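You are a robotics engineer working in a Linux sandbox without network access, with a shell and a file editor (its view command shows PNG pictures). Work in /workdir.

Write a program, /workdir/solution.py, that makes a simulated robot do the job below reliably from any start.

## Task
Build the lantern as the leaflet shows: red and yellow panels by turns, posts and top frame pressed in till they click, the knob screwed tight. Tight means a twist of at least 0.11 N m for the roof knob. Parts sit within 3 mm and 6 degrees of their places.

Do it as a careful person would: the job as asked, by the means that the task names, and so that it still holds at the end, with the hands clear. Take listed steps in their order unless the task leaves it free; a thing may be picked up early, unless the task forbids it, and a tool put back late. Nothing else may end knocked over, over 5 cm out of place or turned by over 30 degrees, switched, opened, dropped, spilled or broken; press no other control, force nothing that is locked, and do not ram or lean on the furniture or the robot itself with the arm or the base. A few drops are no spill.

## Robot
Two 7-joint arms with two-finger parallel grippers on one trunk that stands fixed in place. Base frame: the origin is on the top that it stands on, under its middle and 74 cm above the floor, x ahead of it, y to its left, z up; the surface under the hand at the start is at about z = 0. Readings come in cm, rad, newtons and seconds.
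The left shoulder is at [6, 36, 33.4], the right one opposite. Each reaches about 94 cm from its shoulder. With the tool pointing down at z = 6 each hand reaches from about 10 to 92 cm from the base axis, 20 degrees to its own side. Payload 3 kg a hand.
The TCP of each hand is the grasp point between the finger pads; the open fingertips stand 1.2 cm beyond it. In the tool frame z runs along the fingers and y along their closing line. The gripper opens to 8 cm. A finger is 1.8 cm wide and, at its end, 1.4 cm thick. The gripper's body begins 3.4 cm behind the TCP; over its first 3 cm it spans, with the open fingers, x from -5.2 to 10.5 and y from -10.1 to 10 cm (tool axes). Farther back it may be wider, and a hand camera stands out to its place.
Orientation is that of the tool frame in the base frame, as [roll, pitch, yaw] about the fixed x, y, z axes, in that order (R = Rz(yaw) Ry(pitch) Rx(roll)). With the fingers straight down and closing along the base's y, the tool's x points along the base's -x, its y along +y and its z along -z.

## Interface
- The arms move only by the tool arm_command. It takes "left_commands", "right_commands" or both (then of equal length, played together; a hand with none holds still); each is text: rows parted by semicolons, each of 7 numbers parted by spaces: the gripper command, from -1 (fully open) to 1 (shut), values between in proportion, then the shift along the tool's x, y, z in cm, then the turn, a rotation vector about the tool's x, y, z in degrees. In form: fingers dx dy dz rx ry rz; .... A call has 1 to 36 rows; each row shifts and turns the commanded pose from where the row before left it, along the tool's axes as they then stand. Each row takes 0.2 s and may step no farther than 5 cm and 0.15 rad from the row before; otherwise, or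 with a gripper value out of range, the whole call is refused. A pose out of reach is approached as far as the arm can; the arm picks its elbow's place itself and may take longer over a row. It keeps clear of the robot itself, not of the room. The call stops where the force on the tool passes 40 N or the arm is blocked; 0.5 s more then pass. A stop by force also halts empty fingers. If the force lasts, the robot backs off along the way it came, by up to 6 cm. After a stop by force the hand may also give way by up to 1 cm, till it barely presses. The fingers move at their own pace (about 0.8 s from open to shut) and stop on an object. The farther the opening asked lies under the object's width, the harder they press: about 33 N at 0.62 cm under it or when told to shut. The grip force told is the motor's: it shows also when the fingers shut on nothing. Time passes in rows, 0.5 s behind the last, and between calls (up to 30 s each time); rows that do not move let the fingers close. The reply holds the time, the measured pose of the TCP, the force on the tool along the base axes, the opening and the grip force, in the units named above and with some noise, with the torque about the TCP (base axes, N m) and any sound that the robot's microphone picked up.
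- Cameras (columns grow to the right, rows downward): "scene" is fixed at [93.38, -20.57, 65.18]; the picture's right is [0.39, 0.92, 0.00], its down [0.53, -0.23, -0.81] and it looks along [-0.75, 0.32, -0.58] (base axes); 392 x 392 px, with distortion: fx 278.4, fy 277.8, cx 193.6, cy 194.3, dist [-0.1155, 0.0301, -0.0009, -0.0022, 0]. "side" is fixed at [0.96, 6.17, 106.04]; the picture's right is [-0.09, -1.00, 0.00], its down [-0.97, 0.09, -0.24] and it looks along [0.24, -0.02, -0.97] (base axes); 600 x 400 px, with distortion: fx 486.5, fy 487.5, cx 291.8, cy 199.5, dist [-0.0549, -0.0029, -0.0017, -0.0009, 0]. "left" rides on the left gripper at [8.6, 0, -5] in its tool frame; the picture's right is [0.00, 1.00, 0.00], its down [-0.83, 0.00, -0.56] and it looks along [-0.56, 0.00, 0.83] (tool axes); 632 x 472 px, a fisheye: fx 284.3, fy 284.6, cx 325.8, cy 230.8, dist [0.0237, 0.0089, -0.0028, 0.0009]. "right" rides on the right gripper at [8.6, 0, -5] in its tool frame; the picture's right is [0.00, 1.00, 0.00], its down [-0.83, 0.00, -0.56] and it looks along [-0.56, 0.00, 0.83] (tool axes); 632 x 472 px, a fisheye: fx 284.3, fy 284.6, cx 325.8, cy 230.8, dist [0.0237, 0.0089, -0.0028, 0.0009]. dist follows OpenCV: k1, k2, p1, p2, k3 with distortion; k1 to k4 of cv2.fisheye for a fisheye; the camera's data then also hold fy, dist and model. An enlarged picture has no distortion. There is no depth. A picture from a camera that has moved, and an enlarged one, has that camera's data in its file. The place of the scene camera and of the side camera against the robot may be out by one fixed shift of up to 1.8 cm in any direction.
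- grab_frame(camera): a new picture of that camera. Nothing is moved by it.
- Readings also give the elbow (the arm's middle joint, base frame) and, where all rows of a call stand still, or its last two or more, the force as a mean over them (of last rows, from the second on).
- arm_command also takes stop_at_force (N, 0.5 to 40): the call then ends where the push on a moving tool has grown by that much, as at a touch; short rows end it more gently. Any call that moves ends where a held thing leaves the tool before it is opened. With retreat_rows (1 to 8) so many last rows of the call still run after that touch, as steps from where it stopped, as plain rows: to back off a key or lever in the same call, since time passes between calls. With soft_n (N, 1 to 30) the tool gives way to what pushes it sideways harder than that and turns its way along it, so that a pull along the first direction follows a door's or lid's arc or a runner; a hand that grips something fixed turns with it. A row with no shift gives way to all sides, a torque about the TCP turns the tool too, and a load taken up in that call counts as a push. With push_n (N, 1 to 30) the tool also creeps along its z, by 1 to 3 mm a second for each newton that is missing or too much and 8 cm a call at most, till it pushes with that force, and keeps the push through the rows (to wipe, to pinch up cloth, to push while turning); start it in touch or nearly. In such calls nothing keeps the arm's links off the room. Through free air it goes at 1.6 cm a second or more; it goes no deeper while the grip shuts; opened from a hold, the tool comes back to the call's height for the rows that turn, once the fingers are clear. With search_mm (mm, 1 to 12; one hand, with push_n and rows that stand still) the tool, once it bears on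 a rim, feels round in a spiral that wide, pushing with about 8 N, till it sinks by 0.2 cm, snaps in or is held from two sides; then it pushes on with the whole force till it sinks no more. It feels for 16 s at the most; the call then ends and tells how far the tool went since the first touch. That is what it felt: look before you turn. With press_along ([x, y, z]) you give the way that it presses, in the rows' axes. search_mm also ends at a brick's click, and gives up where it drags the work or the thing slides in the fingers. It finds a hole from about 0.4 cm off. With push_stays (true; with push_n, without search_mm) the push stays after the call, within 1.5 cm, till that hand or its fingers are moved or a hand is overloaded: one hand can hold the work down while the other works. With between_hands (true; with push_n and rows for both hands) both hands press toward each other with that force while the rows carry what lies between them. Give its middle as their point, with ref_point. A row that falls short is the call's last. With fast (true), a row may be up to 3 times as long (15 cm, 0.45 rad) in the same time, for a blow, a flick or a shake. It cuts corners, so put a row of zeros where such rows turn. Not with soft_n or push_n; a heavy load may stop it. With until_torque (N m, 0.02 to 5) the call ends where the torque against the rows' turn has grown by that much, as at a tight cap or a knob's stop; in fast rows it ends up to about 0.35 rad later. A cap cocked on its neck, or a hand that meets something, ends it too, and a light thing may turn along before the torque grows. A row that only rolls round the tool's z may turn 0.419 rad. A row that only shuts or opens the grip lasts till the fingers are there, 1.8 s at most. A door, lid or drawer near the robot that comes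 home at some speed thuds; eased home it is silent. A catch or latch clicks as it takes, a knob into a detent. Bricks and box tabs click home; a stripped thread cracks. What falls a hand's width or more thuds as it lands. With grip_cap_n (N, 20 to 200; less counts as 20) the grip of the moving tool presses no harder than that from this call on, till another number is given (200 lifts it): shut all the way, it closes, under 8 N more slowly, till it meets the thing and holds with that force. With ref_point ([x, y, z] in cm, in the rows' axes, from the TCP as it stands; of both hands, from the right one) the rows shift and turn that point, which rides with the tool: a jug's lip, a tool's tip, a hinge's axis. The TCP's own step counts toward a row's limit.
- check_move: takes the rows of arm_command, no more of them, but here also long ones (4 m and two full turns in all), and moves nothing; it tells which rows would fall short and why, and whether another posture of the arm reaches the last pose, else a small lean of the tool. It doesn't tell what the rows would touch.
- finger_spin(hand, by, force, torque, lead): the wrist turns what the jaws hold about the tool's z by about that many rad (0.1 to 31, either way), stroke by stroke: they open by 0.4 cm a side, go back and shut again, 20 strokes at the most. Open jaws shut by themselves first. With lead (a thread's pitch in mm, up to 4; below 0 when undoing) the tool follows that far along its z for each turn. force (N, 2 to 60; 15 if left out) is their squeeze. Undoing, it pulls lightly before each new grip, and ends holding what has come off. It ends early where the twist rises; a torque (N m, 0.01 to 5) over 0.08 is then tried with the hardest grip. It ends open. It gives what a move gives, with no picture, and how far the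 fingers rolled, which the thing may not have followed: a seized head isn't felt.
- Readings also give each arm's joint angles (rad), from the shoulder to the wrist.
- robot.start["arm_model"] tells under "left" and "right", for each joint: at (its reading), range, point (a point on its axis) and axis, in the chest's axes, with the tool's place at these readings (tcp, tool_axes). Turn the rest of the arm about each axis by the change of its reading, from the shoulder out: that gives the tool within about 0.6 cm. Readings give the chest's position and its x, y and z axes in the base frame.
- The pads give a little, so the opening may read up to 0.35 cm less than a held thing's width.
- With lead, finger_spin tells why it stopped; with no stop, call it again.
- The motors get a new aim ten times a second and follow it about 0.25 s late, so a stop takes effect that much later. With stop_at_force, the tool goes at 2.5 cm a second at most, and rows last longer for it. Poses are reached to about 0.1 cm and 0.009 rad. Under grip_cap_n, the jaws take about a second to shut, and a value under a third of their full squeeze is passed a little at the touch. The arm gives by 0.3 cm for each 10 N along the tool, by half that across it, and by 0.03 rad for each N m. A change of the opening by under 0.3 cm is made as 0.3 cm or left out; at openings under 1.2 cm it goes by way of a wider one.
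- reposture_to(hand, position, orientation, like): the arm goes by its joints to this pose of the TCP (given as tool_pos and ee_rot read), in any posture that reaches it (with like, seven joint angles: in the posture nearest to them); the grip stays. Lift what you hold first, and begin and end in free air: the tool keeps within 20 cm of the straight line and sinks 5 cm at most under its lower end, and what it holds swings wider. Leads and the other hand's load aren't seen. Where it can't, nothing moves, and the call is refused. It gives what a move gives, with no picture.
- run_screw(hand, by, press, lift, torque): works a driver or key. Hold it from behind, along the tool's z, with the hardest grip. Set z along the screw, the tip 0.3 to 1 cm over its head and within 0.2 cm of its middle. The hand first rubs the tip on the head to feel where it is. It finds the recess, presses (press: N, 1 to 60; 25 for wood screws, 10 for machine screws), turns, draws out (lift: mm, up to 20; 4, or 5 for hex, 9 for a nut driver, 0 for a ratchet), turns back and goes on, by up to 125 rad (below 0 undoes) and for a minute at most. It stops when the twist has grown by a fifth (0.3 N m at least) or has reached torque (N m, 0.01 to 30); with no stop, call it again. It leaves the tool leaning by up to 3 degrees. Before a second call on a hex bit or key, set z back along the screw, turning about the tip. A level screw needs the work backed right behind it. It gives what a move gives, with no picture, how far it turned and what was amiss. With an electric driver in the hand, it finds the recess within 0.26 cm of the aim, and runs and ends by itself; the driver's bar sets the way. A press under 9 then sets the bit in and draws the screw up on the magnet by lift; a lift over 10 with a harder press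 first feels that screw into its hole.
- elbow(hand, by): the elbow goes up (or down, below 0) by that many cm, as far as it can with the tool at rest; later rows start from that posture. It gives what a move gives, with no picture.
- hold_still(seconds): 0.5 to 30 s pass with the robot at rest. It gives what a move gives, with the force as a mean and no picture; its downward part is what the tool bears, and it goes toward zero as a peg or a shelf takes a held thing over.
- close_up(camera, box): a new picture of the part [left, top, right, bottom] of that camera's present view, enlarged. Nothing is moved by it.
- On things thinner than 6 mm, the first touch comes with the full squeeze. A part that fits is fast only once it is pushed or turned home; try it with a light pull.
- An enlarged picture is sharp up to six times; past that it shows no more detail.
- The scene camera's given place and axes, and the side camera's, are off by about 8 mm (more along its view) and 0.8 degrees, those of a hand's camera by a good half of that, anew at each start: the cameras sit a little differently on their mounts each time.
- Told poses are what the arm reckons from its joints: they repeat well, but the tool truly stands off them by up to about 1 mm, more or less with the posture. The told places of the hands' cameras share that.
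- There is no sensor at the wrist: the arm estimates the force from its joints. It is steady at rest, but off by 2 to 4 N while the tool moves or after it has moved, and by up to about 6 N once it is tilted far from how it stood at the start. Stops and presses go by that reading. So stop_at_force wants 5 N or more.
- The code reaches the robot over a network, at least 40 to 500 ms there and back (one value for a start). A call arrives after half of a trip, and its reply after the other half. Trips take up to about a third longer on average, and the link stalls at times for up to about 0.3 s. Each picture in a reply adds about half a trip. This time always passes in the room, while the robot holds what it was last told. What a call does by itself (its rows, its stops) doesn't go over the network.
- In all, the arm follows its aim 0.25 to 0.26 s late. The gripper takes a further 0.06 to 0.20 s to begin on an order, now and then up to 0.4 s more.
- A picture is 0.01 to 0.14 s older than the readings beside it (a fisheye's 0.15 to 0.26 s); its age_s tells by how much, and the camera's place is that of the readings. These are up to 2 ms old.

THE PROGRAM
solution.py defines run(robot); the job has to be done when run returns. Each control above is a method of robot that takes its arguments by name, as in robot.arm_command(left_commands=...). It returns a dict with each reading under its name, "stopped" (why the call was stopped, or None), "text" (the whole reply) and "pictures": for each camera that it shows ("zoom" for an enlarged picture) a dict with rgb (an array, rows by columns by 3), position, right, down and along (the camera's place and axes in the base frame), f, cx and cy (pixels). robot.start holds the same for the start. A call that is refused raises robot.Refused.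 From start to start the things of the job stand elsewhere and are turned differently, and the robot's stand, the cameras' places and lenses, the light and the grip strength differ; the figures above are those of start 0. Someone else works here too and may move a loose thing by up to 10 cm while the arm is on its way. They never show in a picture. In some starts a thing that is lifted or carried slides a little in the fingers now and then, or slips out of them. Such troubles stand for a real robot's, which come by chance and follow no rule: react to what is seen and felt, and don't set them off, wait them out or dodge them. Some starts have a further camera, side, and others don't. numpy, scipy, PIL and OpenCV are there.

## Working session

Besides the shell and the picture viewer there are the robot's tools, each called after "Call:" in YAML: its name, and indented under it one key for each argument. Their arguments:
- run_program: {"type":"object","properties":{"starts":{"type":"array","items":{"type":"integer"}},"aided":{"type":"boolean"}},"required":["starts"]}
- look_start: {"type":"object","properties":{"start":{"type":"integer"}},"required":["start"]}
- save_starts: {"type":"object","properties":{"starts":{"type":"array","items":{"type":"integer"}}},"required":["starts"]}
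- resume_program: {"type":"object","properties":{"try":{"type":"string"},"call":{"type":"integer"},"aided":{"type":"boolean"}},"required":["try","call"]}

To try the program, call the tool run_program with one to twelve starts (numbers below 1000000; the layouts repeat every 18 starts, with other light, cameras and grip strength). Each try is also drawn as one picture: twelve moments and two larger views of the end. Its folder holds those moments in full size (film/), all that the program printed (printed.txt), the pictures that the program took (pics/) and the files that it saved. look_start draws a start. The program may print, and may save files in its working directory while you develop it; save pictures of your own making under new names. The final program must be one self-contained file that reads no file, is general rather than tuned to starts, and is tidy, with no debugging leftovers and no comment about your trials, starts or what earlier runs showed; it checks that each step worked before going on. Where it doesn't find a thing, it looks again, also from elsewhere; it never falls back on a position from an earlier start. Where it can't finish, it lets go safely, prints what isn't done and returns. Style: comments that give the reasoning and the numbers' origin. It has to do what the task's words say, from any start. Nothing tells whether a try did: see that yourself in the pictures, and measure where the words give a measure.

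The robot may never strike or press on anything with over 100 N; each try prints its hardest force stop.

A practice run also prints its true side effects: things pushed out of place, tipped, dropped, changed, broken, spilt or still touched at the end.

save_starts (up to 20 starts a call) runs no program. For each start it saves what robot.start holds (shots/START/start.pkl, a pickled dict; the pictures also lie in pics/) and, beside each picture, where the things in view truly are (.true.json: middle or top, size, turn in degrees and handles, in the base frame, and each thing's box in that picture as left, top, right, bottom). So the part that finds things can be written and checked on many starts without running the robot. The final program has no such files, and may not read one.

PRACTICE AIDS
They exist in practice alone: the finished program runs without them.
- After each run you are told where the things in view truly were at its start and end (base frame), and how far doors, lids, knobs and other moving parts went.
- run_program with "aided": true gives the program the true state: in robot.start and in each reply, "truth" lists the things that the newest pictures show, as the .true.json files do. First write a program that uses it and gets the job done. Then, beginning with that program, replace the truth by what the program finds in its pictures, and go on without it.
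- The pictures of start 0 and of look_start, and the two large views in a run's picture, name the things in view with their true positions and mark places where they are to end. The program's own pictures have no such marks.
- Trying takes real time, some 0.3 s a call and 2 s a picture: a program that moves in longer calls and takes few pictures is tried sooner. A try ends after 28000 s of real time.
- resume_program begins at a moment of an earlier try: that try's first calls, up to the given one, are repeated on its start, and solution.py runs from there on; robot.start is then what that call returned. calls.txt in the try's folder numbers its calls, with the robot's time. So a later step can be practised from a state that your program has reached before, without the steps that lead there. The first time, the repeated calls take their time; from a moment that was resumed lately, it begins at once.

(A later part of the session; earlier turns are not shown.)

```bash
cd /workdir; cat src/5_arm*
```

```text
# ------------------------------------------------------------------------------------------------
# The hand's shape, and the arms
# ------------------------------------------------------------------------------------------------

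OPEN = 8.0
SHOULDER_HEIGHT = 33.4
# The robot's fixed parts: the two arm pedestals with their shoulders, and the mast with its foot
# and bracket.
PEDESTALS = np.vstack([balls(lattice([6], [-36, 36], np.arange(3, 36, 4)), 8.0), balls(lattice([1], [-36, 36], [3, 8]), 8.0),
                       balls(lattice([6], [-36, 36], [SHOULDER_HEIGHT - 2]), 12.1)])
MAST = np.vstack([balls(lattice([0], [0], [2, 3]), 5.6), balls(lattice([0], [0], [7]), 3.5),
                  balls(lattice(np.arange(-9, 3, 1.5), [-1.5, 1.5], [10]), 2.0),
                  balls(np.linspace([-2.4, 0, 12], [-9.3, 1.3, 60], 25), 3.0)])


def downward(yaw, pitch=0.0):
    """Fingers down and camera toward -x, then pitched so that the camera rises, then yawed."""
    return turn("z", yaw) @ turn("y", 180 + pitch)


def hand_boxes(width):
    """The hand as boxes in the tool frame: rows of middle and half size."""
    inner = width / 2
    spans = [(-1.7, 1.7, -10.2, 10.2, -5.0, -3.4), (-2.3, 2.3, -10.2, 10.2, -10.3, -5.0),      # palm
             (-5.2, -2.3, -1.7, 1.7, -8.5, -4.5), (2.3, 7.5, -1.5, 1.5, -10.3, -6.5),          # bracket
             (7.5, 11.0, -1.5, 1.5, -8.5, -4.4), (-4.4, 4.4, -4.4, 4.4, -18.0, -10.3)]         # camera, flange
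    for near, far, low, high in ((0.0, 1.4, -0.9, 1.2), (0.1, 2.0, -2.0, -0.9), (0.3, 2.6, -3.4, -2.0)):
        spans += [(-0.9, 0.9, inner + near, inner + far, low, high),
                  (-0.9, 0.9, -inner - far, -inner - near, low, high)]
    spans = np.array(spans, np.float32)
    return (spans[:, ::2] + spans[:, 1::2]) / 2, (spans[:, 1::2] - spans[:, ::2]) / 2


def finger_spheres(width):
    return np.array([[x, side * (width / 2 + out), z, 0.7] for side in (-1, 1) for x in (-0.35, 0.35)
                     for out, z in ((0.7, 0.6), (0.7, -0.3), (1.2, -1.2), (1.7, -2.1), (1.9, -3.0))])


def hand_gaps(tools, width, spheres):
    """For each tool pose the least distance from the hand to the spheres; at most 10."""
    gaps = np.full(len(tools), 10.0)
    for k in range(0, len(tools), 50):
        batch = tools[k:k + 50]
        near = spheres[(length(spheres[:, None, :3] - batch[:, :3, 3]).min(1) < 22 + spheres[:, 3])]
        if len(near):
            local = apply(inverse(batch), near[:, :3]).astype(np.float32)
            for middle, half in zip(*hand_boxes(width)):
                outside = np.maximum(np.abs(local - middle) - half, 0)
                gaps[k:k + 50] = np.minimum(gaps[k:k + 50], (np.sqrt(np.einsum("ijk,ijk->ij", outside, outside))
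                                                             - near[:, 3]).min(1))
    return gaps


def pedestal_room(tools):
    """How much nearer to its pedestals the robot would let the hand come. check_move shows that it
    keeps the palm 14.5 cm from their axes, and the camera 12.7 cm."""
    points = apply(tools, np.array([[0, -6, -5.1], [0, 0, -5.1], [0, 6, -5.1], [8.6, 0, -7.1]]))
    distances = np.hypot(points[..., 0] - 6, np.abs(points[..., 1]) - 36)
    return (np.where(points[..., 2] < 50, distances, 30) - [14.5, 14.5, 14.5, 12.7]).min(1)


def lowest(tools, width):
    """The height of the hand's lowest point."""
    middles, halves = hand_boxes(width)
    return (apply(tools, middles)[..., 2] - np.abs(tools[:, 2, :3]) @ halves.T).min(1)


def sphere_gap(these, those):
    if not len(these) or not len(those):
        return np.inf
    return (cdist(these[:, :3], those[:, :3]) - these[:, 3:] - those[:, 3]).min()


def raised(pose, height):
    return shift(0, 0, height) @ pose


def backed(tool, distance):
    """The tool pose drawn back, halfway between straight up and along its fingers."""
    return shift(*distance * unit(UP - tool[:3, 2])) @ tool


def rows_through(poses, fingers):
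    """The command rows that lead through the poses."""
    steps = [step_between(np.eye(4), inverse(a) @ b) for a, b in zip(poses, poses[1:])]
    return [" ".join(f"{v:.4f}" for v in (fingers, *step[:3], *np.degrees(step[3:]))) for step in steps]


class Link:
    """The line to the robot. It keeps the newest readings and counts the clicks heard."""

    def __init__(self, robot):
        self.robot, self.readings, self.clicks = robot, dict(robot.start), 0

    def call(self, control, **arguments):
        reply = getattr(self.robot, control)(**arguments)
        self.readings.update(reply)
        self.count = getattr(self, "count", 0) + 1  #DEV
        if control != "check_move" and (reply["stopped"] or "heard" in reply["text"] or "reach" in reply["text"]): note("   !", self.count, control, [r[:110] for r in reply["text"].splitlines() if r.startswith(("stopped", "heard")) or "reach" in r])  #DEV
        self.clicks += any(row.startswith("heard") and ("snap" in row or "click" in row)
                           for row in reply["text"].splitlines())
        return reply


class Arm:
    # Ranges (rad) of the joints that limit this job: shoulder lift, elbow, wrist pitch and roll.
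    LIFT, ELBOW, PITCH, ROLL = 1.728, (0.105, 3.037), (-0.576, 3.124), (-3.648, 2.077)

    def __init__(self, link, name):
        self.link, self.name = link, name
        self.side = 1 if name == "left" else -1
        self.shoulder = np.array([6.0, 36.0 * self.side, SHOULDER_HEIGHT])
        self.fingers = -1.0
        self.way_back = []      # the poses by which it came into a tight place, last first
        self.mount, self.table = np.zeros(6), None
        self.lens = View(link.robot.start["pictures"][name], self.mount)
        self.camera = inverse(self.pose) @ self.lens.told

    def reading(self, name):
        return np.array(self.link.readings[f"{self.name}_{name}"], float)

    @property
    def pose(self):
        pose = shift(*self.reading("tool_pos"))
        pose[:3, :3] = Rotation.from_euler("xyz", self.reading("ee_rot")).as_matrix()
        return pose

    @property
    def width(self):
        return float(self.reading("gripper_width"))

    @property
    def shut(self):
        return self.fingers == 1

    # ---- kinematics; the link lengths are those of robot.start["arm_model"]

    @property
    def spheres(self):
        """The arm as it stands, from the shoulder to the palm."""
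        flange = self.pose @ shift(0, 0, -20.7)
        wrist = flange @ turn("z", self.side * np.degrees(self.reading("joint angles")[6])) @ shift(8.8)
        bones = [self.shoulder, self.reading("elbow"), wrist[:3, 3], flange[:3, 3], apply(self.pose, -12 * UP[None])[0]]
        palm = apply(self.pose, np.vstack([lattice([0], [-8, -4, 0, 4, 8], [-6.5]), [[9, 0, -6.5], [0, 0, -2]]]))
        return np.vstack([balls(np.linspace(a, b, 6), 6.0) for a, b in zip(bones, bones[1:])] + [balls(palm, 3.0)])

    def postures(self, tools):
        """The easiest posture for each tool pose: its strain (infinite if there is none), the
        wrist's roll, and points along the wrist and forearm. With the roll given, the other joints
        follow in closed form, so all rolls are tried."""
        rolls = np.linspace(*self.ROLL, 67)[1:-1]
        wrists = tools[:, None] @ np.array([shift(0, 0, -20.7) @ turn("z", self.side * np.degrees(roll)) @ shift(8.8)
                                            for roll in rolls])
        axes, centres = wrists[..., :3, :3], wrists[..., :3, 3]
        x, y, z = np.einsum("nkij,nki->jnk", axes, self.shoulder - centres)
        upper, fore = np.hypot(8.25, 31.6), np.hypot(8.25, 38.4)
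        with np.errstate(invalid="ignore"):
            elbow = (np.arctan(8.25 / 31.6) + np.arctan(8.25 / 38.4)
                     + np.arccos((x * x + y * y + z * z - upper ** 2 - fore ** 2) / (2 * upper * fore)))
            out = 8.25 * (1 - np.cos(elbow)) + 31.6 * np.sin(elbow)
            back = -8.25 * np.sin(elbow) - 31.6 * np.cos(elbow) - 38.4
            twist = -np.arcsin(y / out)
        pitch = (np.arctan2(out * np.cos(twist), back) - np.arctan2(x, z) + 1.5) % (2 * np.pi) - 1.5
        across = 8.25 * np.cos(twist)
        local = np.stack([across * np.cos(pitch) + 38.4 * np.sin(pitch), -8.25 * np.sin(twist),
                          across * np.sin(pitch) - 38.4 * np.cos(pitch)], -1)
        elbows = centres + np.einsum("nkij,nkj->nki", axes, local)
        rise = (elbows[..., 2] - SHOULDER_HEIGHT) / upper
        spare = np.minimum.reduce([self.ELBOW[1] - elbow, elbow - 0.6, pitch - self.PITCH[0], self.PITCH[1] - pitch,
                                   np.broadcast_to(np.minimum(rolls - self.ROLL[0], self.ROLL[1] - rolls), x.shape),
                                   rise + 0.1])
        strain = 3 * np.clip(1 - spare / 0.4, 0, 1) ** 2 + 0.4 * twist ** 2 + 0.6 * (1 - rise)
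        strain = np.where(spare > 0, strain, np.inf)
        best = np.arange(len(tools)), np.argmin(strain, 1)
        wrist, flange = centres[best], apply(tools, -20.7 * UP[None])[:, 0]
        links = [flange, (flange + wrist) / 2] + [wrist + part * (elbows[best] - wrist) for part in (0, 0.15, 0.3, 0.5)]
        return strain[best], rolls[best[1]], np.nan_to_num(np.stack(links, 1))

    def attitude(self, pose, roll):
        """The pose as position, lean and yaw. The yaw counts on past a half turn as the wrist's roll
        does, so that going straight between two attitudes never crosses the roll's end stop."""
        axis = np.cross(-UP, pose[:3, 2])
        lean = unit(axis) * np.radians(angle_between(-UP, pose[:3, 2]))
        yaw = heading(Rotation.from_rotvec(-lean).apply(-pose[:3, 0]))
        expected = heading(pose[:3, 3] - self.shoulder) + self.side * np.degrees(roll)
        return np.r_[pose[:3, 3], lean, expected + wrapped(yaw - expected)]

    def swing(self, start, goal, roll=None):
        """Poses from start to goal, turning the way round that the wrist allows."""
        rolls = self.postures(np.array([start, goal]))[1]
        first, last = self.attitude(start, rolls[0] if roll is None else roll), self.attitude(goal, rolls[1])
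        steps = 1 + int(max(abs(last[6] - first[6]) / 40, np.degrees(length(last[3:6] - first[3:6])) / 25))
        return [nudged(downward(key[6]), key[:6]) for key in np.linspace(first, last, steps + 1)[1:]]

    # ---- moving

    def reaches(self, path):
        """Asks the robot, whose own reckoning of its joints and its body has the last word."""
        try:
            rows = ";".join(rows_through([self.pose, *path], self.fingers))
            return "fall short" not in self.link.call("check_move", **{f"{self.name}_commands": rows})["text"]
        except self.link.robot.Refused:
            return False

    def follow(self, path, **options):
        """Goes through the poses; returns why it ended early, or None. The rows start from the
        measured pose, so each move also takes out the error that the one before left."""
        rows = rows_through(subdivided([self.pose, *path], 4.5, 7.5), self.fingers)
        for k in range(0, len(rows), 36):
            reply = self.link.call("arm_command", **{f"{self.name}_commands": ";".join(rows[k:k + 36])}, **options)
            if reply["stopped"] or "out of reach" in reply["text"]:
                return reply["stopped"] or "out of reach"
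        return None

    def roll_room(self):
        """How far the wrist can still roll clockwise, in degrees, keeping 40 from its end stop."""
        roll = self.reading("joint angles")[6]
        return np.degrees(roll - self.ROLL[0] if self.side > 0 else self.ROLL[1] - roll) - 40

    def roll(self, degrees):
        """A pure roll may take rows three times as long as other turns."""
        count = 1 + int(abs(degrees) / 22)
        rows = [f"{self.fingers:.4f} 0 0 0 0 0 {degrees / count:.4f}"] * count
        self.link.call("arm_command", **{f"{self.name}_commands": ";".join(rows)})

    def is_at(self, pose):
        error = step_between(self.pose, pose)
        return length(error[:3]) < 1.5 and length(error[3:]) < 0.1

    def settle(self, pose, within=0.035):
        """Joint friction leaves a move up to 0.1 cm aside. That repeats when the hand comes down
        the same way again, so it can be taken out, and stays out as the hand goes on down."""
        for _ in range(4):
            error = step_between(self.pose, pose)
            note("    settle", error)  #DEV
            if length(error[:2]) < within and length(error[3:]) < 0.006:
                break
            self.follow([raised(pose, 1.0), pose])

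    @property
    def twisted(self):
        """Passing near its own shoulder, the arm swings its elbow out sideways and leaves it there."""
        return abs(self.reading("joint angles")[2]) > 0.6

    def reposture(self, pose):
        """Goes to the pose by the joints, ending with the elbow up. The hand has to be high in free air."""
        facing = -self.side * np.radians(heading(pose[:3, 3] - self.shoulder))
        like = [facing, 0.0, 0.0, 2.3, 0.0, 1.0, self.postures(pose[None])[1][0]]
        try:
            self.link.call("reposture_to", hand=self.name, position=[float(v) for v in pose[:3, 3]],
                           orientation=[float(v) for v in Rotation.from_matrix(pose[:3, :3]).as_euler("xyz")],
                           like=[float(v) for v in like])
        except self.link.robot.Refused as refusal:
            note("   reposture refused", refusal)  #DEV
            pass        # the caller sees that the arm hasn't arrived

    def rest(self):
        """A picture is up to 0.26 s older than its readings, so the arm must have come to rest."""
        self.link.call("hold_still", seconds=0.5)

    def set_width(self, width):
        self.fingers = 1 - width / 4
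        self.follow([self.pose])

    # ---- looking

    def picture(self, reply, name, blockers):
        view = View(reply["pictures"][name], self.mount)
        self.link.pictures = getattr(self.link, "pictures", 0) + 1; view.number, view.truth, view.tool = self.link.pictures, reply.get("truth"), self.pose  #DEV
        view.blockers = np.vstack([moved_balls(self.pose, finger_spheres(self.width)), blockers])
        return view

    def glance(self, blockers=NO_BALLS):
        return self.picture(self.link.call("grab_frame", camera=self.name), self.name, blockers)

    def zoom(self, points, blockers=NO_BALLS):
        """An enlarged picture that holds the points. It shows at most 50 px to the cm, as the
        models are true only to about 0.03 cm, and at most the sixfold size (a box of 105 px)."""
        local = apply(inverse(self.pose @ self.camera @ nudged(np.eye(4), self.mount)), points)
        pixels, size = self.lens.pixels(local), np.array(self.lens.rgb.shape[1::-1])
        low, high = np.clip(pixels.min(0), 0, size), np.clip(pixels.max(0), 0, size)
        finest = size[0] / 2 * self.lens.picture["f"] / length(local.mean(0)) / 50
        half = np.clip(max((high - low).max() / 2 + 15, finest), 53, 190)
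        middle = np.clip((low + high) / 2, half, size - half)
        box = [int(v) for v in (*(middle - half), *(middle + half))]
        return self.picture(self.link.call("close_up", camera=self.name, box=box), "zoom", blockers)
```

```bash
cd /workdir; cat src/6_planner*
```

```text
# ------------------------------------------------------------------------------------------------
# Choosing arms, grips and routes
# ------------------------------------------------------------------------------------------------

class Unfinished(Exception):
    """The job can't go on."""


class Setback(Exception):
    """A step went wrong, and is to be tried again after a new look."""


# One way to move a part: the arm, the tool's pose at the pick, the part's pose in the tool frame,
# the part's width and the jaws' opening, the part's pose at the goal, and its seat on the base
# (None if it is only set down).
Way = namedtuple("Way", "arm tool hold width opening goal seat")

LOOK_DISTANCE = 7.0     # a part is measured from this far before its grip
FINGER_ROOM = 0.6       # beside the part, for each open finger
IN_THE_OPEN = 28.0      # beyond this x, the hand is clear of the pedestals however it turns
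CRUISE = 26.0           # at this height a held post passes over the standing ones, and the fingers over the knob


def crowding(gap, least, ample):
    """A cost that is 0 with an ample gap, rises to 3 at the least allowed, and is infinite below."""
    return np.where(gap < least, np.inf, 3 * np.clip((ample - gap) / (ample - least), 0, 1) ** 2)


def squared(pose):
    """A lying round part's pose, spun about its own axis till its y is level."""
    if abs(pose[2, 2]) > 0.9:
        return pose
    level = unit(np.cross(UP, pose[:3, 2]))
    out = pose.copy()
    out[:3, :2] = np.c_[np.cross(level, pose[:3, 2]), level]
    return out


class Planner:
    def __init__(self, arms, table):
        self.arms, self.table = arms, table
        self.busy = set(arms)       # the arms that aren't parked

    def obstacles(self, *without):
        """Things that have been seen only from afar may stand 0.5 cm off."""
        return np.vstack([MAST] + [thing.spheres + [0, 0, 0, 0.5 * (not thing.known)]
                                   for thing in self.table.things if thing not in without])

    def costs(self, arm, tools, width, obstacles):
        """How awkward each tool pose is; infinite where it can't be taken."""
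        costs = np.full(len(tools), np.inf)
        keep = np.flatnonzero((tools[:, 2, 2] < 0.1)
                              & (lowest(tools, width) > self.table.floor(tools[:, :3, 3]) - 0.03))
        if not len(keep):
            return costs
        strain, _, links = arm.postures(tools[keep])
        # The robot keeps its wrists about 18 cm from its pedestals' axes.
        clear = cdist(links[:, :3].reshape(-1, 3), PEDESTALS[:, :3]).reshape(len(keep), -1).min(1)
        strain += 3 * np.clip((23 - clear) / 6, 0, 1.6) ** 2
        strain += crowding(pedestal_room(tools[keep]), -0.2, 2.5) + crowding(hand_gaps(tools[keep], width, PEDESTALS), 0.3, 1.5)
        strain += 0.04 * np.maximum(0, length(tools[keep, :2, 3] - arm.shoulder[:2]) - 45)
        keep, links, strain = (values[np.isfinite(strain)] for values in (keep, links, strain))
        if not len(keep):
            return costs
        tall = obstacles[obstacles[:, 2] > 4]
        room = (cdist(links.reshape(-1, 3), tall[:, :3]) - tall[:, 3]).min(1).reshape(len(keep), -1)
        room = np.minimum(room, links[..., 2] - 1.5).min(1) - 6.0       # the links' radius
        lean = np.arccos(np.clip(-tools[keep, 2, 2], -1, 1))
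        costs[keep] = (strain + 1.0 * lean ** 2 + 1.0 * lean + crowding(room, 0.0, 5.0)
                       + crowding(hand_gaps(tools[keep], width, obstacles), 0.15, 1.3))
        return costs

    # ---- routes. A load is a (thing, way) pair, or None for an empty hand.

    def room_along(self, poses, load):
        """The least gap on a path for the hand and for its load."""
        poses = subdivided(poses, 3, 10)
        thing, way = load or (None, None)
        obstacles = np.vstack([self.obstacles(thing), PEDESTALS])
        gaps = [hand_gaps(poses, way.width if load else OPEN, obstacles).min(), pedestal_room(poses).min() + 2]
        if load:
            gaps += [sphere_gap(moved_balls(pose @ way.hold, thing.kind.spheres), obstacles) for pose in poses]
        return min(gaps)

    def ways_out(self, arm, pose, height, load=None):
        """Paths from the pose up and out into the open, where the hand is free to turn; the
        roomiest first. Beside a pedestal the hand may have to rise only a little, or to back off
        along its fingers, so as to pass under the shoulder."""
        paths = []
        for rise, back in ((height, 0), (11, 0), (3, 9), (7, 0), (3, 4), (0, 4), (0, 0))[:5 if load else 7]:
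            lifted = raised(pose, np.clip(height - pose[2, 3], 0, rise))
            clear = lifted @ shift(0, 0, -back)
            x, y, z = clear[:3, 3]
            outside = clear.copy()
            outside[:3, 3] = np.clip(x, 32, 52), arm.side * np.clip(arm.side * y, -18, 66), max(z, height)
            paths.append([lifted, clear, outside] if back else [lifted, outside])
            if pose[0, 3] > IN_THE_OPEN or height < CRUISE:
                return paths
        rooms = np.array([min(3.0, self.room_along(path, load)) for path in paths])
        return [paths[k] for k in np.argsort(-rooms, kind="stable")[:4] if rooms[k] > min(0.8, rooms.max() - 0.1)]

    def routes(self, arm, start, goal, load=None):
        """Yields routes at the least height that keeps clear of everything on the way across."""
        roll = arm.reading("joint angles")[6] if np.allclose(start, arm.pose) else None

        def through(out, back):
            return [*out, *arm.swing(out[-1], back[-1], roll), *back[-2::-1], goal]

        if load:
            # It is carried low where there is room, so that it doesn't fall far if it slips out.
            thing, way = load
            hang = max(end[2, 3] - apply(end @ way.hold, thing.kind.spheres[:, :3])[:, 2].min() for end in (start, goal))
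            for height in (height for height in (hang + 6.5, hang + 11.5) if height < CRUISE):
                path = through(*(self.ways_out(arm, end, height, load)[0] for end in (start, goal)))
                if self.room_along(path[:-1], load) > 1.5 and np.isfinite(
                        self.costs(arm, subdivided(path[:-1], 6, 20), way.width, self.obstacles(thing))).all():
                    yield path
                    break
        for height in (CRUISE, 32, 40):
            outs, backs = (self.ways_out(arm, end, height, load) for end in (start, goal))
            if self.room_along([outs[0][-1], *arm.swing(outs[0][-1], backs[0][-1], roll)], load) > 2.0:
                break
        for out, back in itertools.islice(itertools.product(outs, backs), 8):
            yield through(out, back)

    def route(self, arm, goal, load=None):
        """The first route from where the arm stands that the robot confirms, or None."""
        return next((path for path in self.routes(arm, arm.pose, goal, load) if arm.reaches(path)), None)

    def withdraw(self, arm, height=CRUISE, load=None):
        """Takes the hand up into the open; if no other way is free, then back the way it came."""
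        outs = self.ways_out(arm, arm.pose, height, load)
        out = next((out for out in outs if arm.reaches(out)), None)
        if out is None and arm.way_back and length(arm.way_back[0][:3, 3] - arm.pose[:3, 3]) < 10:
            out = arm.way_back
        arm.follow(out or outs[0])

    def untwist(self, arm, load=None):
        """Brings a wandered elbow back up. That swings the hand, so it is done high over the table."""
        self.withdraw(arm, 40, load)
        if arm.pose[2, 3] > 37:
            pose = arm.pose if load else downward(heading(arm.pose[:3, 3] - arm.shoulder))
            pose[:3, 3] = 42, arm.pose[1, 3], 40
            arm.reposture(pose)
        note("UNTWIST", arm.name, describe(arm.pose), arm.reading("joint angles"))  #DEV

    def use(self, arm):
        """Draws empty hands out of tight places, and parks the other one out at its own side."""
        for other in [other for other in self.arms if other in self.busy and not other.shut]:
            if other.pose[0, 3] < IN_THE_OPEN:
                self.withdraw(other)
            if other is not arm:
                self.travel(other, shift(32, 64 * other.side, 38) @ downward(45 * other.side))
                self.busy.remove(other)
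            if other.twisted:
                note("twisted", other.reading("joint angles"))  #DEV
                self.untwist(other)

    def travel(self, arm, goal, load=None):
        path = self.route(arm, goal, load)
        stopped = arm.follow(path) if path else "out of reach"
        if stopped == "out of reach":
            note("REPOSTURE", arm.link.readings["text"][:200])  #DEV
            self.untwist(arm, load)
            path = self.route(arm, goal, load)
            stopped = arm.follow(path) if path else stopped
        note("travel", arm.name, describe(goal), step_between(arm.pose, goal), stopped, "via z%.0f" % max(p[2, 3] for p in path or [goal]))  #DEV
        if stopped or not arm.is_at(goal):
            raise Setback(f"the {arm.name} arm didn't get through")
        outside = [k for k, pose in enumerate(path) if pose[0, 3] > IN_THE_OPEN]
        arm.way_back = path[max(outside, default=0):][::-1] if goal[0, 3] < IN_THE_OPEN else []

    def go(self, arm, goal):
        self.use(arm)
        self.busy.add(arm)
        self.travel(arm, goal)

    def aside(self, arm, tool, step, held=None):
        """The tool pose moved by the level part of the step or by its opposite, whichever is easier."""
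        sides = np.array([shift(*way * length(step) * unit(step * [1, 1, 0])) @ tool for way in (-1, 1)])
        costs = self.costs(arm, sides, OPEN, self.obstacles(held))
        return sides[np.argmin(np.minimum(costs, 50) + 0.02 * length(sides[:, :3, 3] - arm.shoulder))]

    def first_reachable(self, options):
        """Goes to the cheapest of (cost, arm, tool pose) that the robot can reach; returns the arm."""
        for cost, arm, tool in sorted(options, key=lambda option: option[0])[:12]:
            self.use(arm)
            if np.isfinite(cost) and self.route(arm, tool):
                self.go(arm, tool)
                return arm
        raise Setback("no place to look from")

    def go_and_see(self, thing, earlier=(), holder=None):
        """Brings a hand camera to where it sees the thing freely, from another side than the earlier
        views, and returns its arm. If one arm holds the thing, the other looks from its own side."""
        sight = unit(np.array([-0.35, 0.0, 1.0]))       # in the tool frame; it passes the fingers
        near = (24 if holder else 16) + np.ptp(thing.spheres[:, :3], axis=0).max()
        tools = np.array([downward(yaw, pitch) for yaw in range(0, 360, 30) for pitch in (-15, 0, 20, 45, 65)] * 2)
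        distances = np.repeat([near, near + 10], len(tools) // 2)
        eyes = thing.middle - distances[:, None] * (tools[:, :3, :3] @ sight)
        tools[:, :3, 3] = eyes - tools[:, :3, :3] @ self.arms[0].camera[:3, 3]
        obstacles = np.vstack([self.obstacles(), holder.spheres if holder else NO_BALLS])
        blockers = np.vstack([self.obstacles(thing), PEDESTALS, holder.spheres if holder else NO_BALLS])
        blockers = blockers[length(blockers[:, :3] - thing.middle) < near + 20]
        costs = 12 * np.array([hidden(eye, thing.spheres[:, :3], blockers).mean() for eye in eyes])
        costs += 0.1 * (distances - near) + 10 * (1 - thing.kind.facing(thing.pose, eyes))
        costs += crowding(hand_gaps(tools, OPEN, obstacles), 2.5, 5.0)
        for view in earlier:
            costs += [0.15 * max(0, 40 - angle_between(eye - thing.middle, view.eye - thing.middle)) for eye in eyes]
        if holder:
            costs[holder.side * (thing.middle[1] - tools[:, 1, 3]) < 12] = np.inf
        options = []
        for arm in (arm for arm in self.arms if arm is not holder):
            total = costs + self.costs(arm, tools, OPEN, obstacles) + (arm not in self.busy)
            options += [(cost, arm, tool) for cost, tool in zip(total, tools)]
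        return self.first_reachable(options)

    # ---- grips and goals

    def picks(self, thing, *without):
        """Ways to take the thing, with their costs; they have no goal yet."""
        kind, obstacles = thing.kind, self.obstacles(thing, *without)
        pose = thing.pose if kind.period else squared(thing.pose)
        # A light part that lies free turns into line as the jaws close, so they may come askew.
        slews = (0, -15, 15, -30, 30) if kind in (KNOB, POST) and abs(pose[2, 2]) < 0.3 else (0,)
        found = []
        for grip, slew in itertools.product(kind.grips, slews):
            opening = min(OPEN, max(1.4, grip.width + 2 * FINGER_ROOM + 0.06 * abs(slew)))
            turned = shift(*thing.middle) @ turn("z", slew) @ shift(*-thing.middle) @ pose
            tilts = np.arange(-175, 181, 10 if thing.middle[0] > IN_THE_OPEN else 5) - 5 * (thing.middle[0] > IN_THE_OPEN)
            tools = np.array([turned @ turn("z", spin) @ grip.frame @ downward(0, tilt)
                              for tilt in tilts for spin in grip.spins])
            # A low part is taken as deep as the top under it lets the fingertips go; a flat one
            # with the fingertips on that top.
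            floor = self.table.floor(tools[:, :3, 3])
            lift = np.maximum(0, floor + np.where(tools[:, 2, 3] < floor + 0.4, 0.0, 0.15) - lowest(tools, opening))
            tools[:, 2, 3] += lift
            fits = np.flatnonzero((lift < 1.4) & (np.abs(tools[:, 2, 1]) < 0.35) & (tools[:, 2, 2] < 0.1))
            fits = fits[hand_gaps(tools[fits], opening, thing.spheres) > 0.1]
            if not len(fits):
                continue
            gaps = [hand_gaps(np.array([backed(tool, distance) for tool in tools[fits]]), opening, obstacles)
                    for distance in (2.0, 4.5, LOOK_DISTANCE)]
            on_the_way = crowding(np.min(gaps, axis=0), 0.15, 0.6)
            for arm in self.arms:
                costs = np.full(len(tools), np.inf)
                costs[fits] = self.costs(arm, tools[fits], opening, obstacles) + on_the_way
                costs += grip.cost + 5 * lift + 5 * np.abs(tools[:, 2, 1]) + abs(slew) / 12 + 0.3 * (arm not in self.busy)
                for row in np.arange(len(tools)).reshape(len(tilts), -1):
                    found += [(costs[k], Way(arm, tools[k], inverse(tools[k]) @ turned, grip.width, opening, None, None))
                              for k in row[np.argsort(costs[row])[:4]] if np.isfinite(costs[k])]
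        return found

    def goals(self, thing, seats):
        """Where the thing may go, as (cost, pose, seat). Setting it down for a new grip costs extra."""
        kind, base = thing.kind, self.table.lantern.pose
        goals = [(0.0, base @ seat, seat) for seat in seats]
        extra = 6.0 + 6 * thing.set_down
        if kind in self.table.stands:
            others = self.table.spheres()
            stands = [stand for stand in self.table.stands[kind]
                      if sphere_gap(moved_balls(stand, kind.spheres), others) > 0.3]
            # Those farthest from the robot leave the most grips open.
            goals += [(extra + 0.7 * k, stand, None) for k, stand in enumerate(sorted(stands, key=lambda s: -s[0, 3]))]
        for spot in self.free_spots(thing) if kind not in (FRAME, ROOF) else ():
            # Setting it down is of use only if that brings it to another place or into another rest.
            elsewhere, rise = length((spot - thing.middle)[:2]) > 10, thing.pose[2, 2]
            if kind not in self.table.stands and (elsewhere or rise < 0.9):
                # The knob stands up by itself from 20 degrees; it would tip only from 33.
                goals += [(extra + lean / 10, shift(*spot) @ shift(0, 0, 0.86 * np.sin(np.radians(lean))) @ turn("z", yaw)
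                           @ turn("y", lean), None) for lean in ((0, 10, 20) if kind is KNOB else (0,))
                          for yaw in (range(0, 360, 30) if lean else (0,))]
            if rise < -0.5 or rise < 0.5 and elsewhere:
                goals += [(extra + (6 if rise < -0.5 else 12), shift(*spot) @ turn("z", yaw) @ kind.rests[1], None)
                          for yaw in range(0, 360, 30)]
        return goals

    def free_spots(self, thing):
        """The roomiest flat spot before each arm, not so near that its elbow would have to fold."""
        spots = self.table.spots((28, 47), (-54, 55), 3)
        spots = spots[length(np.abs(spots[:, :2]) - self.arms[0].shoulder[:2]) > 30]
        obstacles = self.obstacles(thing)
        room = (cdist(spots[:, :2], obstacles[:, :2]) - obstacles[:, 3])
        merit = np.minimum(room.min(1), 9) + 0.3 * np.minimum(room[:, obstacles[:, 2] > 3].min(1), 20)
        merit -= 0.05 * length(np.abs(spots[:, :2]) - (40, 25))
        return [spots[np.argmax(np.where(side * spots[:, 1] > 0, merit, -np.inf))] for side in (-1, 1)]

    def places(self, thing, way, goals):
        """The way completed by each of its best goals, with their costs."""
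        kind, options = thing.kind, []
        spins = np.array([turn("z", spin) for spin in range(0, 360, kind.period or 15)])
        for cost, pose, seat in goals:
            # The jaws have to open level, or one of them would shove the part.
            level = np.abs((pose @ spins @ inverse(way.hold))[:, 2, 1]) < 0.2
            options += [(cost, pose @ spin, None if seat is None else seat @ spin) for spin in spins[level]]
        if not options:
            return []
        tools = np.array([pose for _, pose, _ in options]) @ inverse(way.hold)
        costs = self.costs(way.arm, tools, max(1.4, way.width + 2 * FINGER_ROOM), self.obstacles(thing))
        costs += [cost for cost, _, _ in options]
        final = np.array([seat is not None for _, _, seat in options])
        if kind is KNOB:
            # It is screwed on by turning about the tool's axis.
            costs[final & (tools[:, 2, 2] > -0.996)] = np.inf
        costs[lowest(tools, way.width) < 0.1 + self.table.floor(tools[:, :3, 3])] = np.inf
        best = [k for group in (final, ~final) for k in np.flatnonzero(group)[np.argsort(costs[group])[:4]]]
        return [(costs[k], way._replace(goal=options[k][1], seat=options[k][2])) for k in best if np.isfinite(costs[k])]

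    def delivers(self, thing, way, approach):
        """Whether the robot can go on from the end of the approach to the way's goal."""
        paths = self.routes(way.arm, approach[-1], way.goal @ inverse(way.hold), (thing, way))
        return any(way.arm.reaches(approach + path) for path in paths)

    def choose(self, thing, seats):
        """The cheapest way to move the thing that the robot confirms, or None. Goals are worked out
        only for the picks that come to the front of the queue."""
        goals, order = self.goals(thing, seats), itertools.count()
        queue = [(cost, next(order), 0, way) for cost, way in self.picks(thing)]
        heapq.heapify(queue)
        refused = []        # tool poses that the robot can't reach; those like them are put off
        while queue and len(refused) < 40:
            cost, _, delay, way = heapq.heappop(queue)
            arm, ends = way.arm, [way.tool] + ([] if way.goal is None else [way.goal @ inverse(way.hold)])
            apart = [length(step_between(end, pose) * [0.1, 0.1, 0.1, 1, 1, 1])
                     for other, pose in refused + 3 * thing.failed if other is arm for end in ends]
            doubt = 0.7 * sum(gap < 0.45 for gap in apart)
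            if min(apart, default=1) < 1e-6:
                continue
            if doubt > delay:
                heapq.heappush(queue, (cost + doubt - delay, next(order), doubt, way))
            elif way.goal is None:
                for extra, whole in self.places(thing, way, goals):
                    heapq.heappush(queue, (cost + extra, next(order), delay, whole))
            else:
                self.use(arm)
                paths = (path + [way.tool] for path in self.routes(arm, arm.pose, backed(way.tool, LOOK_DISTANCE)))
                approach = next((path for path in paths if arm.reaches(path)), None)
                if approach and self.delivers(thing, way, approach):
                    note("WAY", round(cost, 1), arm.name, describe(way.tool), "->", describe(ends[1]), way.seat is not None, way.width)  #DEV
                    return way
                note(" way?", round(cost, 1), arm.name, describe(way.tool), "->", describe(ends[1]), bool(approach), arm.link.readings["text"][:170])  #DEV
                refused.append((arm, ends[bool(approach)]))
        return None

    def in_the_way(self, thing):
        """The small part nearby without which the best grips on the thing would be open, or None."""
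        near = [other for other in self.table.things if other is not thing
                and other.kind in (HOLDER, CANDLE, KNOB, POST, RED, YELLOW)
                and length(other.middle - thing.middle) < (14 if self.table.racked(other) else 22)]
        return max(near, key=lambda other: sum(np.exp(-cost / 3) for cost, _ in self.picks(thing, other)), default=None)

    def still_fits(self, thing, way):
        """Whether the hand has room at the goal with the hold as it has turned out."""
        tool = way.goal @ inverse(way.hold)
        return np.isfinite(self.costs(way.arm, tool[None], way.width + 0.4, self.obstacles(thing))[0])

    def choose_again(self, thing, way, seats):
        """A new goal for a thing that has shifted in the fingers."""
        for _, whole in sorted(self.places(thing, way, self.goals(thing, seats)), key=lambda option: option[0]):
            if self.delivers(thing, whole, [way.arm.pose]):
                return whole
        return None
```

```bash
cd /workdir; sed -n 1,300p src/7_job*
```

```text
# ------------------------------------------------------------------------------------------------
# Looking
# ------------------------------------------------------------------------------------------------

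SEEN = 0.3          # colour score; true finds reach 0.35 to 0.9
CONFIRMED = 0.45    # share of edges; true fits reach 0.65 to 0.95
CERTAIN = 0.78      # no false fit reaches this share

# How far a part may be off in the fingers (tool axes; cm, rad) if it has stayed put, and if it has slid.
STAYED = np.r_[0.12, 0.06, 0.1, np.radians([0.4, 1.2, 1.5])]
SLID = np.r_[0.5, 0.06, 0.7, np.radians([0.4, 6, 4])]

# Tool poses (x, y, z, yaw) from which the left camera overlooks the table; the right one's are
# their mirror images. The first three are always taken; the others serve a wider search.
OUTLOOKS = [(38, 34, 36, -15), (38, 29, 36, -90), (34, 24, 36, -175),
            (32, 10, 30, -180), (36, 52, 34, -150), (50, 36, 34, 0)]


def around(point, radius=13):
    """The area in which a thing is sought first: it may have been moved by 10 cm."""
    return [(middle - radius, middle + radius) for middle in point[:2]]


class Eyes:
    """Finds and measures things with the hand cameras, and keeps the table up to date."""

    def __init__(self, arms, table, planner):
        self.arms, self.table, self.planner = arms, table, planner

    def robot_parts(self, arm):
        """What of the robot may stand in this arm's pictures, besides its own fingers."""
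        return np.vstack([PEDESTALS, MAST] + [other.spheres for other in self.arms if other is not arm])

    def glance(self, arm, load=NO_BALLS):
        view = arm.glance(np.vstack([self.robot_parts(arm), load]))
        if arm.table is not None:
            view.colours = colour_maps(view, arm.table)
        return view

    def zoom(self, arm, spheres, margin=0.5):
        corners = spheres[:, None, :3] + (spheres[:, None, 3:] + margin) * np.vstack([np.eye(3), -np.eye(3)])
        view = arm.zoom(corners.reshape(-1, 3), self.robot_parts(arm))
        view.colours = colour_maps(view, arm.table)
        return view

    def measure(self, kind, pose, views, sigma, without, load=NO_BALLS, frame=None):
        """Fits a pose, leaving out the edges that the load and all things but one hide."""
        spheres = np.vstack([self.table.spheres(without), load])
        spheres = spheres[length(spheres[:, :3] - pose[:3, 3]) < 35] * [1, 1, 1, 0.85]
        found, fit = fit_pose(kind, pose, views, sigma, spheres, frame)
        overlay(kind, pose, found, fit, views, sigma, spheres, "" if frame is None else "framed")  #DEV
        return found, fit

    def outlook(self, arm, x, y, z, yaw):
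        self.planner.go(arm, shift(x, y * arm.side, z) @ downward(yaw * arm.side))
        arm.rest()
        return self.glance(arm)

    def survey(self):
        """Finds everything, and calibrates the cameras on the way."""
        for arm in self.arms:
            arm.follow([raised(arm.pose, max(0, 37 - arm.pose[2, 3]))])
        views = {}
        for arm in self.arms:
            views[arm] = [self.outlook(arm, *place) for place in OUTLOOKS[:3]]
            arm.table = table_chroma(views[arm])
            for view in views[arm]:
                view.colours = colour_maps(view, arm.table)
        every = [view for arm in self.arms for view in views[arm]]
        self.find_large_things(every)
        for arm in reversed(self.arms):
            self.calibrate(arm)
            for view in views[arm]:
                view.remount(arm.mount)
        base = self.table.lantern.pose
        self.find_large_things(every)
        self.table.lantern.pose, self.table.lantern.known = base, True
        self.table.read_racks(every)
        for kind in (HOLDER, KNOB, CANDLE):
            pose, score = self.table.find(kind, every, rests=kind.rests[:2 if kind is KNOB else 1])
            note("found", kind.name, describe(pose), score)  #DEV
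            self.table.things.append(Thing(kind, pose))

    def find_large_things(self, views):
        """The trays lie to either side and the leaflet at the back, all squarely to the robot."""
        self.table.things, square, base = [], (-10, 0, 10), Lantern()
        for kind, area, yaws in ((TRAY, [(15, 55), (0, 55)], square), (TRAY, [(15, 55), (-55, 0)], square),
                                 (LEAFLET, [(50, 90), (-30, 30)], square), (ROOF, Table.AREA, None),
                                 (base, Table.AREA, None), (FRAME, Table.AREA, None)):
            pose, score = self.table.find(kind, views, area, kind.rests[:1], yaws)
            note("found", kind.name, describe(pose), score)  #DEV
            if score < SEEN / 2:
                raise Setback(f"the {kind.name} wasn't found")
            self.table.things.append(Thing(kind, pose, known=kind in (TRAY, LEAFLET)))
        self.table.lantern = self.table.of(base)[0]

    def calibrate(self, arm):
        """Finds how the camera truly sits on the hand, from the base seen from four sides.

        The base's height is known. A mount error moves the base's apparent place round with the
        hand's yaw, and the far picture tells an error of angle from one of place."""
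        base, views, apparent = self.table.lantern, [], []
        for yaw, height, aside in ((-180, 20, (2, 0)), (-90, 14, (0, 0)), (-90, 34, (0, 22)), (0, 17, (-3, 0))):
            x, y = base.pose[:2, 3]
            self.planner.go(arm, shift(x + aside[0], y + aside[1] * arm.side, height) @ downward(yaw * arm.side))
            arm.rest()
            view = self.zoom(arm, base.spheres, 1.5)
            pose, _ = self.table.search(BASE, [view], base).refine(base.pose[None], spread(0.8, 0.5, 0, 3))
            pose, fit = self.measure(BASE, pose, [view], spread(0.4, 0.8, 0.5, 2), base)
            if fit.share < CONFIRMED:
                raise Setback("the base isn't where it was seen")
            views.append(view)
            apparent.append(pose)

        def placing(values, view):
            return (inverse(view.told @ nudged(np.eye(4), values[:6]))
                    @ nudged(base.pose, [*values[6:8], 0, 0, 0, values[8]]))

        def misses(values):
            holes = circle(6, 2.25, 6)
            return np.concatenate([values / doubt] + [
                (view.pixels(apply(placing(values, view), holes)) - view.project(apply(pose, holes))).ravel()
                for view, pose in zip(views, apparent)])

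        doubt = np.r_[spread(0.6, 0.6, 0.5, 0.5), 2, 2, 0.1]
        rough = least_squares(misses, np.zeros(9)).x
        fit = fit_edges(BASE, views, lambda step, view: placing(rough + step, view),
                        np.r_[spread(0.1, 0.1, 0.25, 0.25), 0.1, 0.1, 0.01])
        values = rough + fit.step
        note("mount", arm.name, values, fit.share, fit.doubt)  #DEV
        if fit.share < 0.65:
            raise Setback("the base moved while the camera was calibrated")
        arm.mount = values[:6]
        base.pose = nudged(base.pose, [*values[6:8], 0, 0, 0, values[8]])

    def inspect(self, thing):
        """Measures a thing from two sides, or three if need be, and notes whether it is there.
        Returns the whole pictures."""
        wholes, zooms = [], []
        for _ in range(3):
            arm = self.planner.go_and_see(thing, zooms)
            arm.rest()
            if self.table.racked(thing) and not zooms and self.sight_loose(arm, thing):
                break
            wholes.append(self.glance(arm))
            pose, score = self.table.find(thing.kind, wholes, around(thing.middle), without=[thing])
            note("inspect", thing.kind.name, describe(pose), score)  #DEV
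            if score < SEEN / 2:
                break
            thing.found_at(pose)
            zooms.append(self.zoom(arm, thing.spheres, 2.0))
            if len(zooms) > 1 and self.identify(thing, zooms) > CERTAIN:
                break
        return wholes

    def identify(self, thing, zooms):
        """Finds how the thing lies. Colours hardly tell a small part's rests apart, so each likely
        one is tried on the edges. Returns the share of them that the pictures confirm."""
        kind, search = thing.kind, self.table.search(thing.kind, zooms, thing)
        spots, fits = self.table.spots(*around(thing.middle, 3), 0.5), []

        def try_out(pose, sigma):
            middle = shift(*apply(pose, kind.spheres[:, :3]).mean(0))
            fits.extend(self.measure(kind, pose @ twin, zooms, sigma, thing, frame=middle)
                        for twin in (STANDING, *kind.twins))

        def best():
            return max(fits, key=lambda entry: entry[1].count * entry[1].share * (1 if entry[0][2, 2] > -0.5 else 0.85))

        found = [search.best(spots, [rest]) for rest in kind.rests]
        for pose, score in found:
            if score > max(other for _, other in found) - 0.3:
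                try_out(pose, spread(0.3, 0.08, 0.7, 5))
        if best()[1].share < CERTAIN:
            level = best()
            try_out(search.refine(level[0][None], spread(0.5, 0.6, 8, 8), 10)[0], spread(0.3, 0.3, 4, 4))
            try_out(search.askew(spots[len(spots) // 2])[0], spread(0.4, 0.4, 5, 5))
            if best()[1].share < level[1].share + 0.1:
                fits[:] = [level]
        pose, fit = best()
        thing.found_at(pose)
        thing.known = fit.share > CONFIRMED and search.scores(pose[None])[0] > SEEN / 2
        note("identify", kind.name, describe(pose), fit.share, search.scores(pose[None])[0], "#%d" % _N[0])  #DEV
        return fit.share

    def locate(self, thing):
        """Looks where the thing should be, then over the whole table from more and more places.
        Returns whether it was found."""
        places = [(arm, place) for place in OUTLOOKS for arm in self.arms]
        places.sort(key=lambda entry: entry[0].side * thing.middle[1] < 0)
        views = self.inspect(thing)
        while places and not thing.known:
            views += [self.outlook(arm, *place) for arm, place in places[:3]]
            del places[:3]
            pose, score = self.table.find(thing.kind, views, without=[thing])
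            note("search", thing.kind.name, describe(pose), score)  #DEV
            if score > SEEN:
                thing.found_at(pose)
                views += self.inspect(thing)
        return thing.known

    def sight_loose(self, arm, thing):
        """Takes the thing's pose as this arm's own camera has it; returns whether it is there."""
        kind = thing.kind
        view = self.zoom(arm, thing.spheres, 1.0)
        if self.table.racked(thing):
            # It can lean a little in its stand, a panel only sideways.
            sigma = np.r_[0.35, 0.35, 0.05, np.radians([1.5, 0.3 if kind.period else 1.5, 1.5])]
            pose, fit = self.measure(Upper(kind, 1.7), thing.pose, [view], sigma, thing)
        else:
            pose, fit = self.measure(kind, thing.pose, [view], spread(0.25, 0.05, 0.5, 2), thing)
        thing.known = fit.share > CONFIRMED
        if thing.known:
            thing.pose = pose
        return thing.known

    def sight_hold(self, arm, thing, hold, doubtful):
        """The held part's pose in the tool frame. The jaws centre it, but it may have slid along
        them. From the hand's own camera a slide can look like a tilt, so when in doubt the other
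        hand's camera looks too."""
        kind, tool = thing.kind, arm.pose
        held = Thing(kind, tool @ hold)
        views = [self.zoom(arm, held.spheres)]
        pose, fit = self.measure(kind, held.pose, views, STAYED, thing, frame=tool)
        if fit.share < CERTAIN or doubtful:
            views = [self.zoom(arm, held.spheres, 2.0)] + self.sight_from_beside(arm, held)
            fits = [self.measure(kind, held.pose, views, STAYED, thing, frame=tool)]
            fits += [self.measure(kind, raised(held.pose, -drop), views, SLID, thing, frame=tool) for drop in (0, 1.5)]
            slid = max(fits[1:], key=lambda entry: entry[1].share)
            pose, _ = slid if slid[1].share > max(fits[0][1].share + 0.05, CONFIRMED) else fits[0]
        return inverse(tool) @ pose

    def sight_from_beside(self, holder, thing):
        """The other hand's picture of a held thing, in a list; that is empty if it can't get one."""
        try:
            arm = self.planner.go_and_see(thing, holder=holder)
            arm.rest()
            views = [self.zoom(arm, thing.spheres, 2.5)]
        except Setback:
            views = []
        self.planner.use(holder)
        return views

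    def sight_lantern(self, arm, held, load):
        """Measures the lantern afresh, since it stands loose and each push may shift it."""
        lantern = self.table.lantern
        spheres = lantern.spheres
        view = self.zoom(arm, spheres[spheres[:, 2] > lantern.kind.shown[0][1][2, 3]])
        pose, fit = self.measure(lantern.kind, lantern.pose, [view], spread(0.2, 0.08, 0.2, 1.5), held, load)
        lantern.known = fit.share > CONFIRMED and fit.count > 25
        if not lantern.known:
            pose, score = self.table.find(lantern.kind, [self.glance(arm, load)], around(lantern.middle),
                                          without=[lantern, held])
            note("lantern?", describe(pose), score)  #DEV
            if score < SEEN:
                return
        lantern.found_at(pose)

    def sight_seated(self, arm, thing):
        """The pose of a part that has been let go in its seat, or None if it isn't there."""
        kind, sunk = thing.kind, thing.kind.fitting.depth * (thing.pose[2, 3] < BASE.top)
        sigma = np.r_[0.1, 0.05, 0.1, np.radians([3, 0.3, 0.5])] if kind.period else spread(0.12, 0.25, 1, 1)
        pose, fit = self.measure(Upper(kind, sunk), thing.pose, [self.zoom(arm, thing.spheres)], sigma, thing)
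        return pose if fit.share > CONFIRMED and length(pose[:3, 3] - thing.pose[:3, 3]) < 0.6 else None


# ------------------------------------------------------------------------------------------------
# Handling
# ------------------------------------------------------------------------------------------------

# The knob sinks 0.64 cm on a thread of 1 mm pitch. It is twisted to twice the 0.11 N m asked for,
# as the wrist's torque is known only to about 0.1 N m.
THREAD_DEPTH, THREAD_TURN, TWIST = 0.64, 2150, 0.22
STROKE = 238        # degrees; as far as the wrist rolls between its end stops


class Builder:
    def __init__(self, robot):
        self.link, self.table = Link(robot), Table()
        self.arms = [Arm(self.link, "left"), Arm(self.link, "right")]
        self.planner = Planner(self.arms, self.table)
        self.eyes = Eyes(self.arms, self.table, self.planner)
        self.held = None        # the way of the part that is in a hand

    def pick(self, thing, way):
        """Takes the thing up. Its pose stays that of the place it came from."""
        arm, kind = way.arm, thing.kind
        arm.fingers = -1.0
        look, before = backed(way.tool, LOOK_DISTANCE), thing.pose
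        if kind.facing(before, (look @ arm.camera)[:3, 3]) < 0.5:
            look = self.planner.aside(arm, look, 5 * before[:3, 1])
        self.planner.go(arm, look)
        arm.rest()
        if not self.eyes.sight_loose(arm, thing):
            raise Setback(f"the {kind.name} isn't where it was")
        tool = thing.pose @ inverse(before) @ way.tool
        if self.table.racked(thing):
            self.table.remember_stand(thing)
        arm.fingers = 1 - way.opening / 4
```

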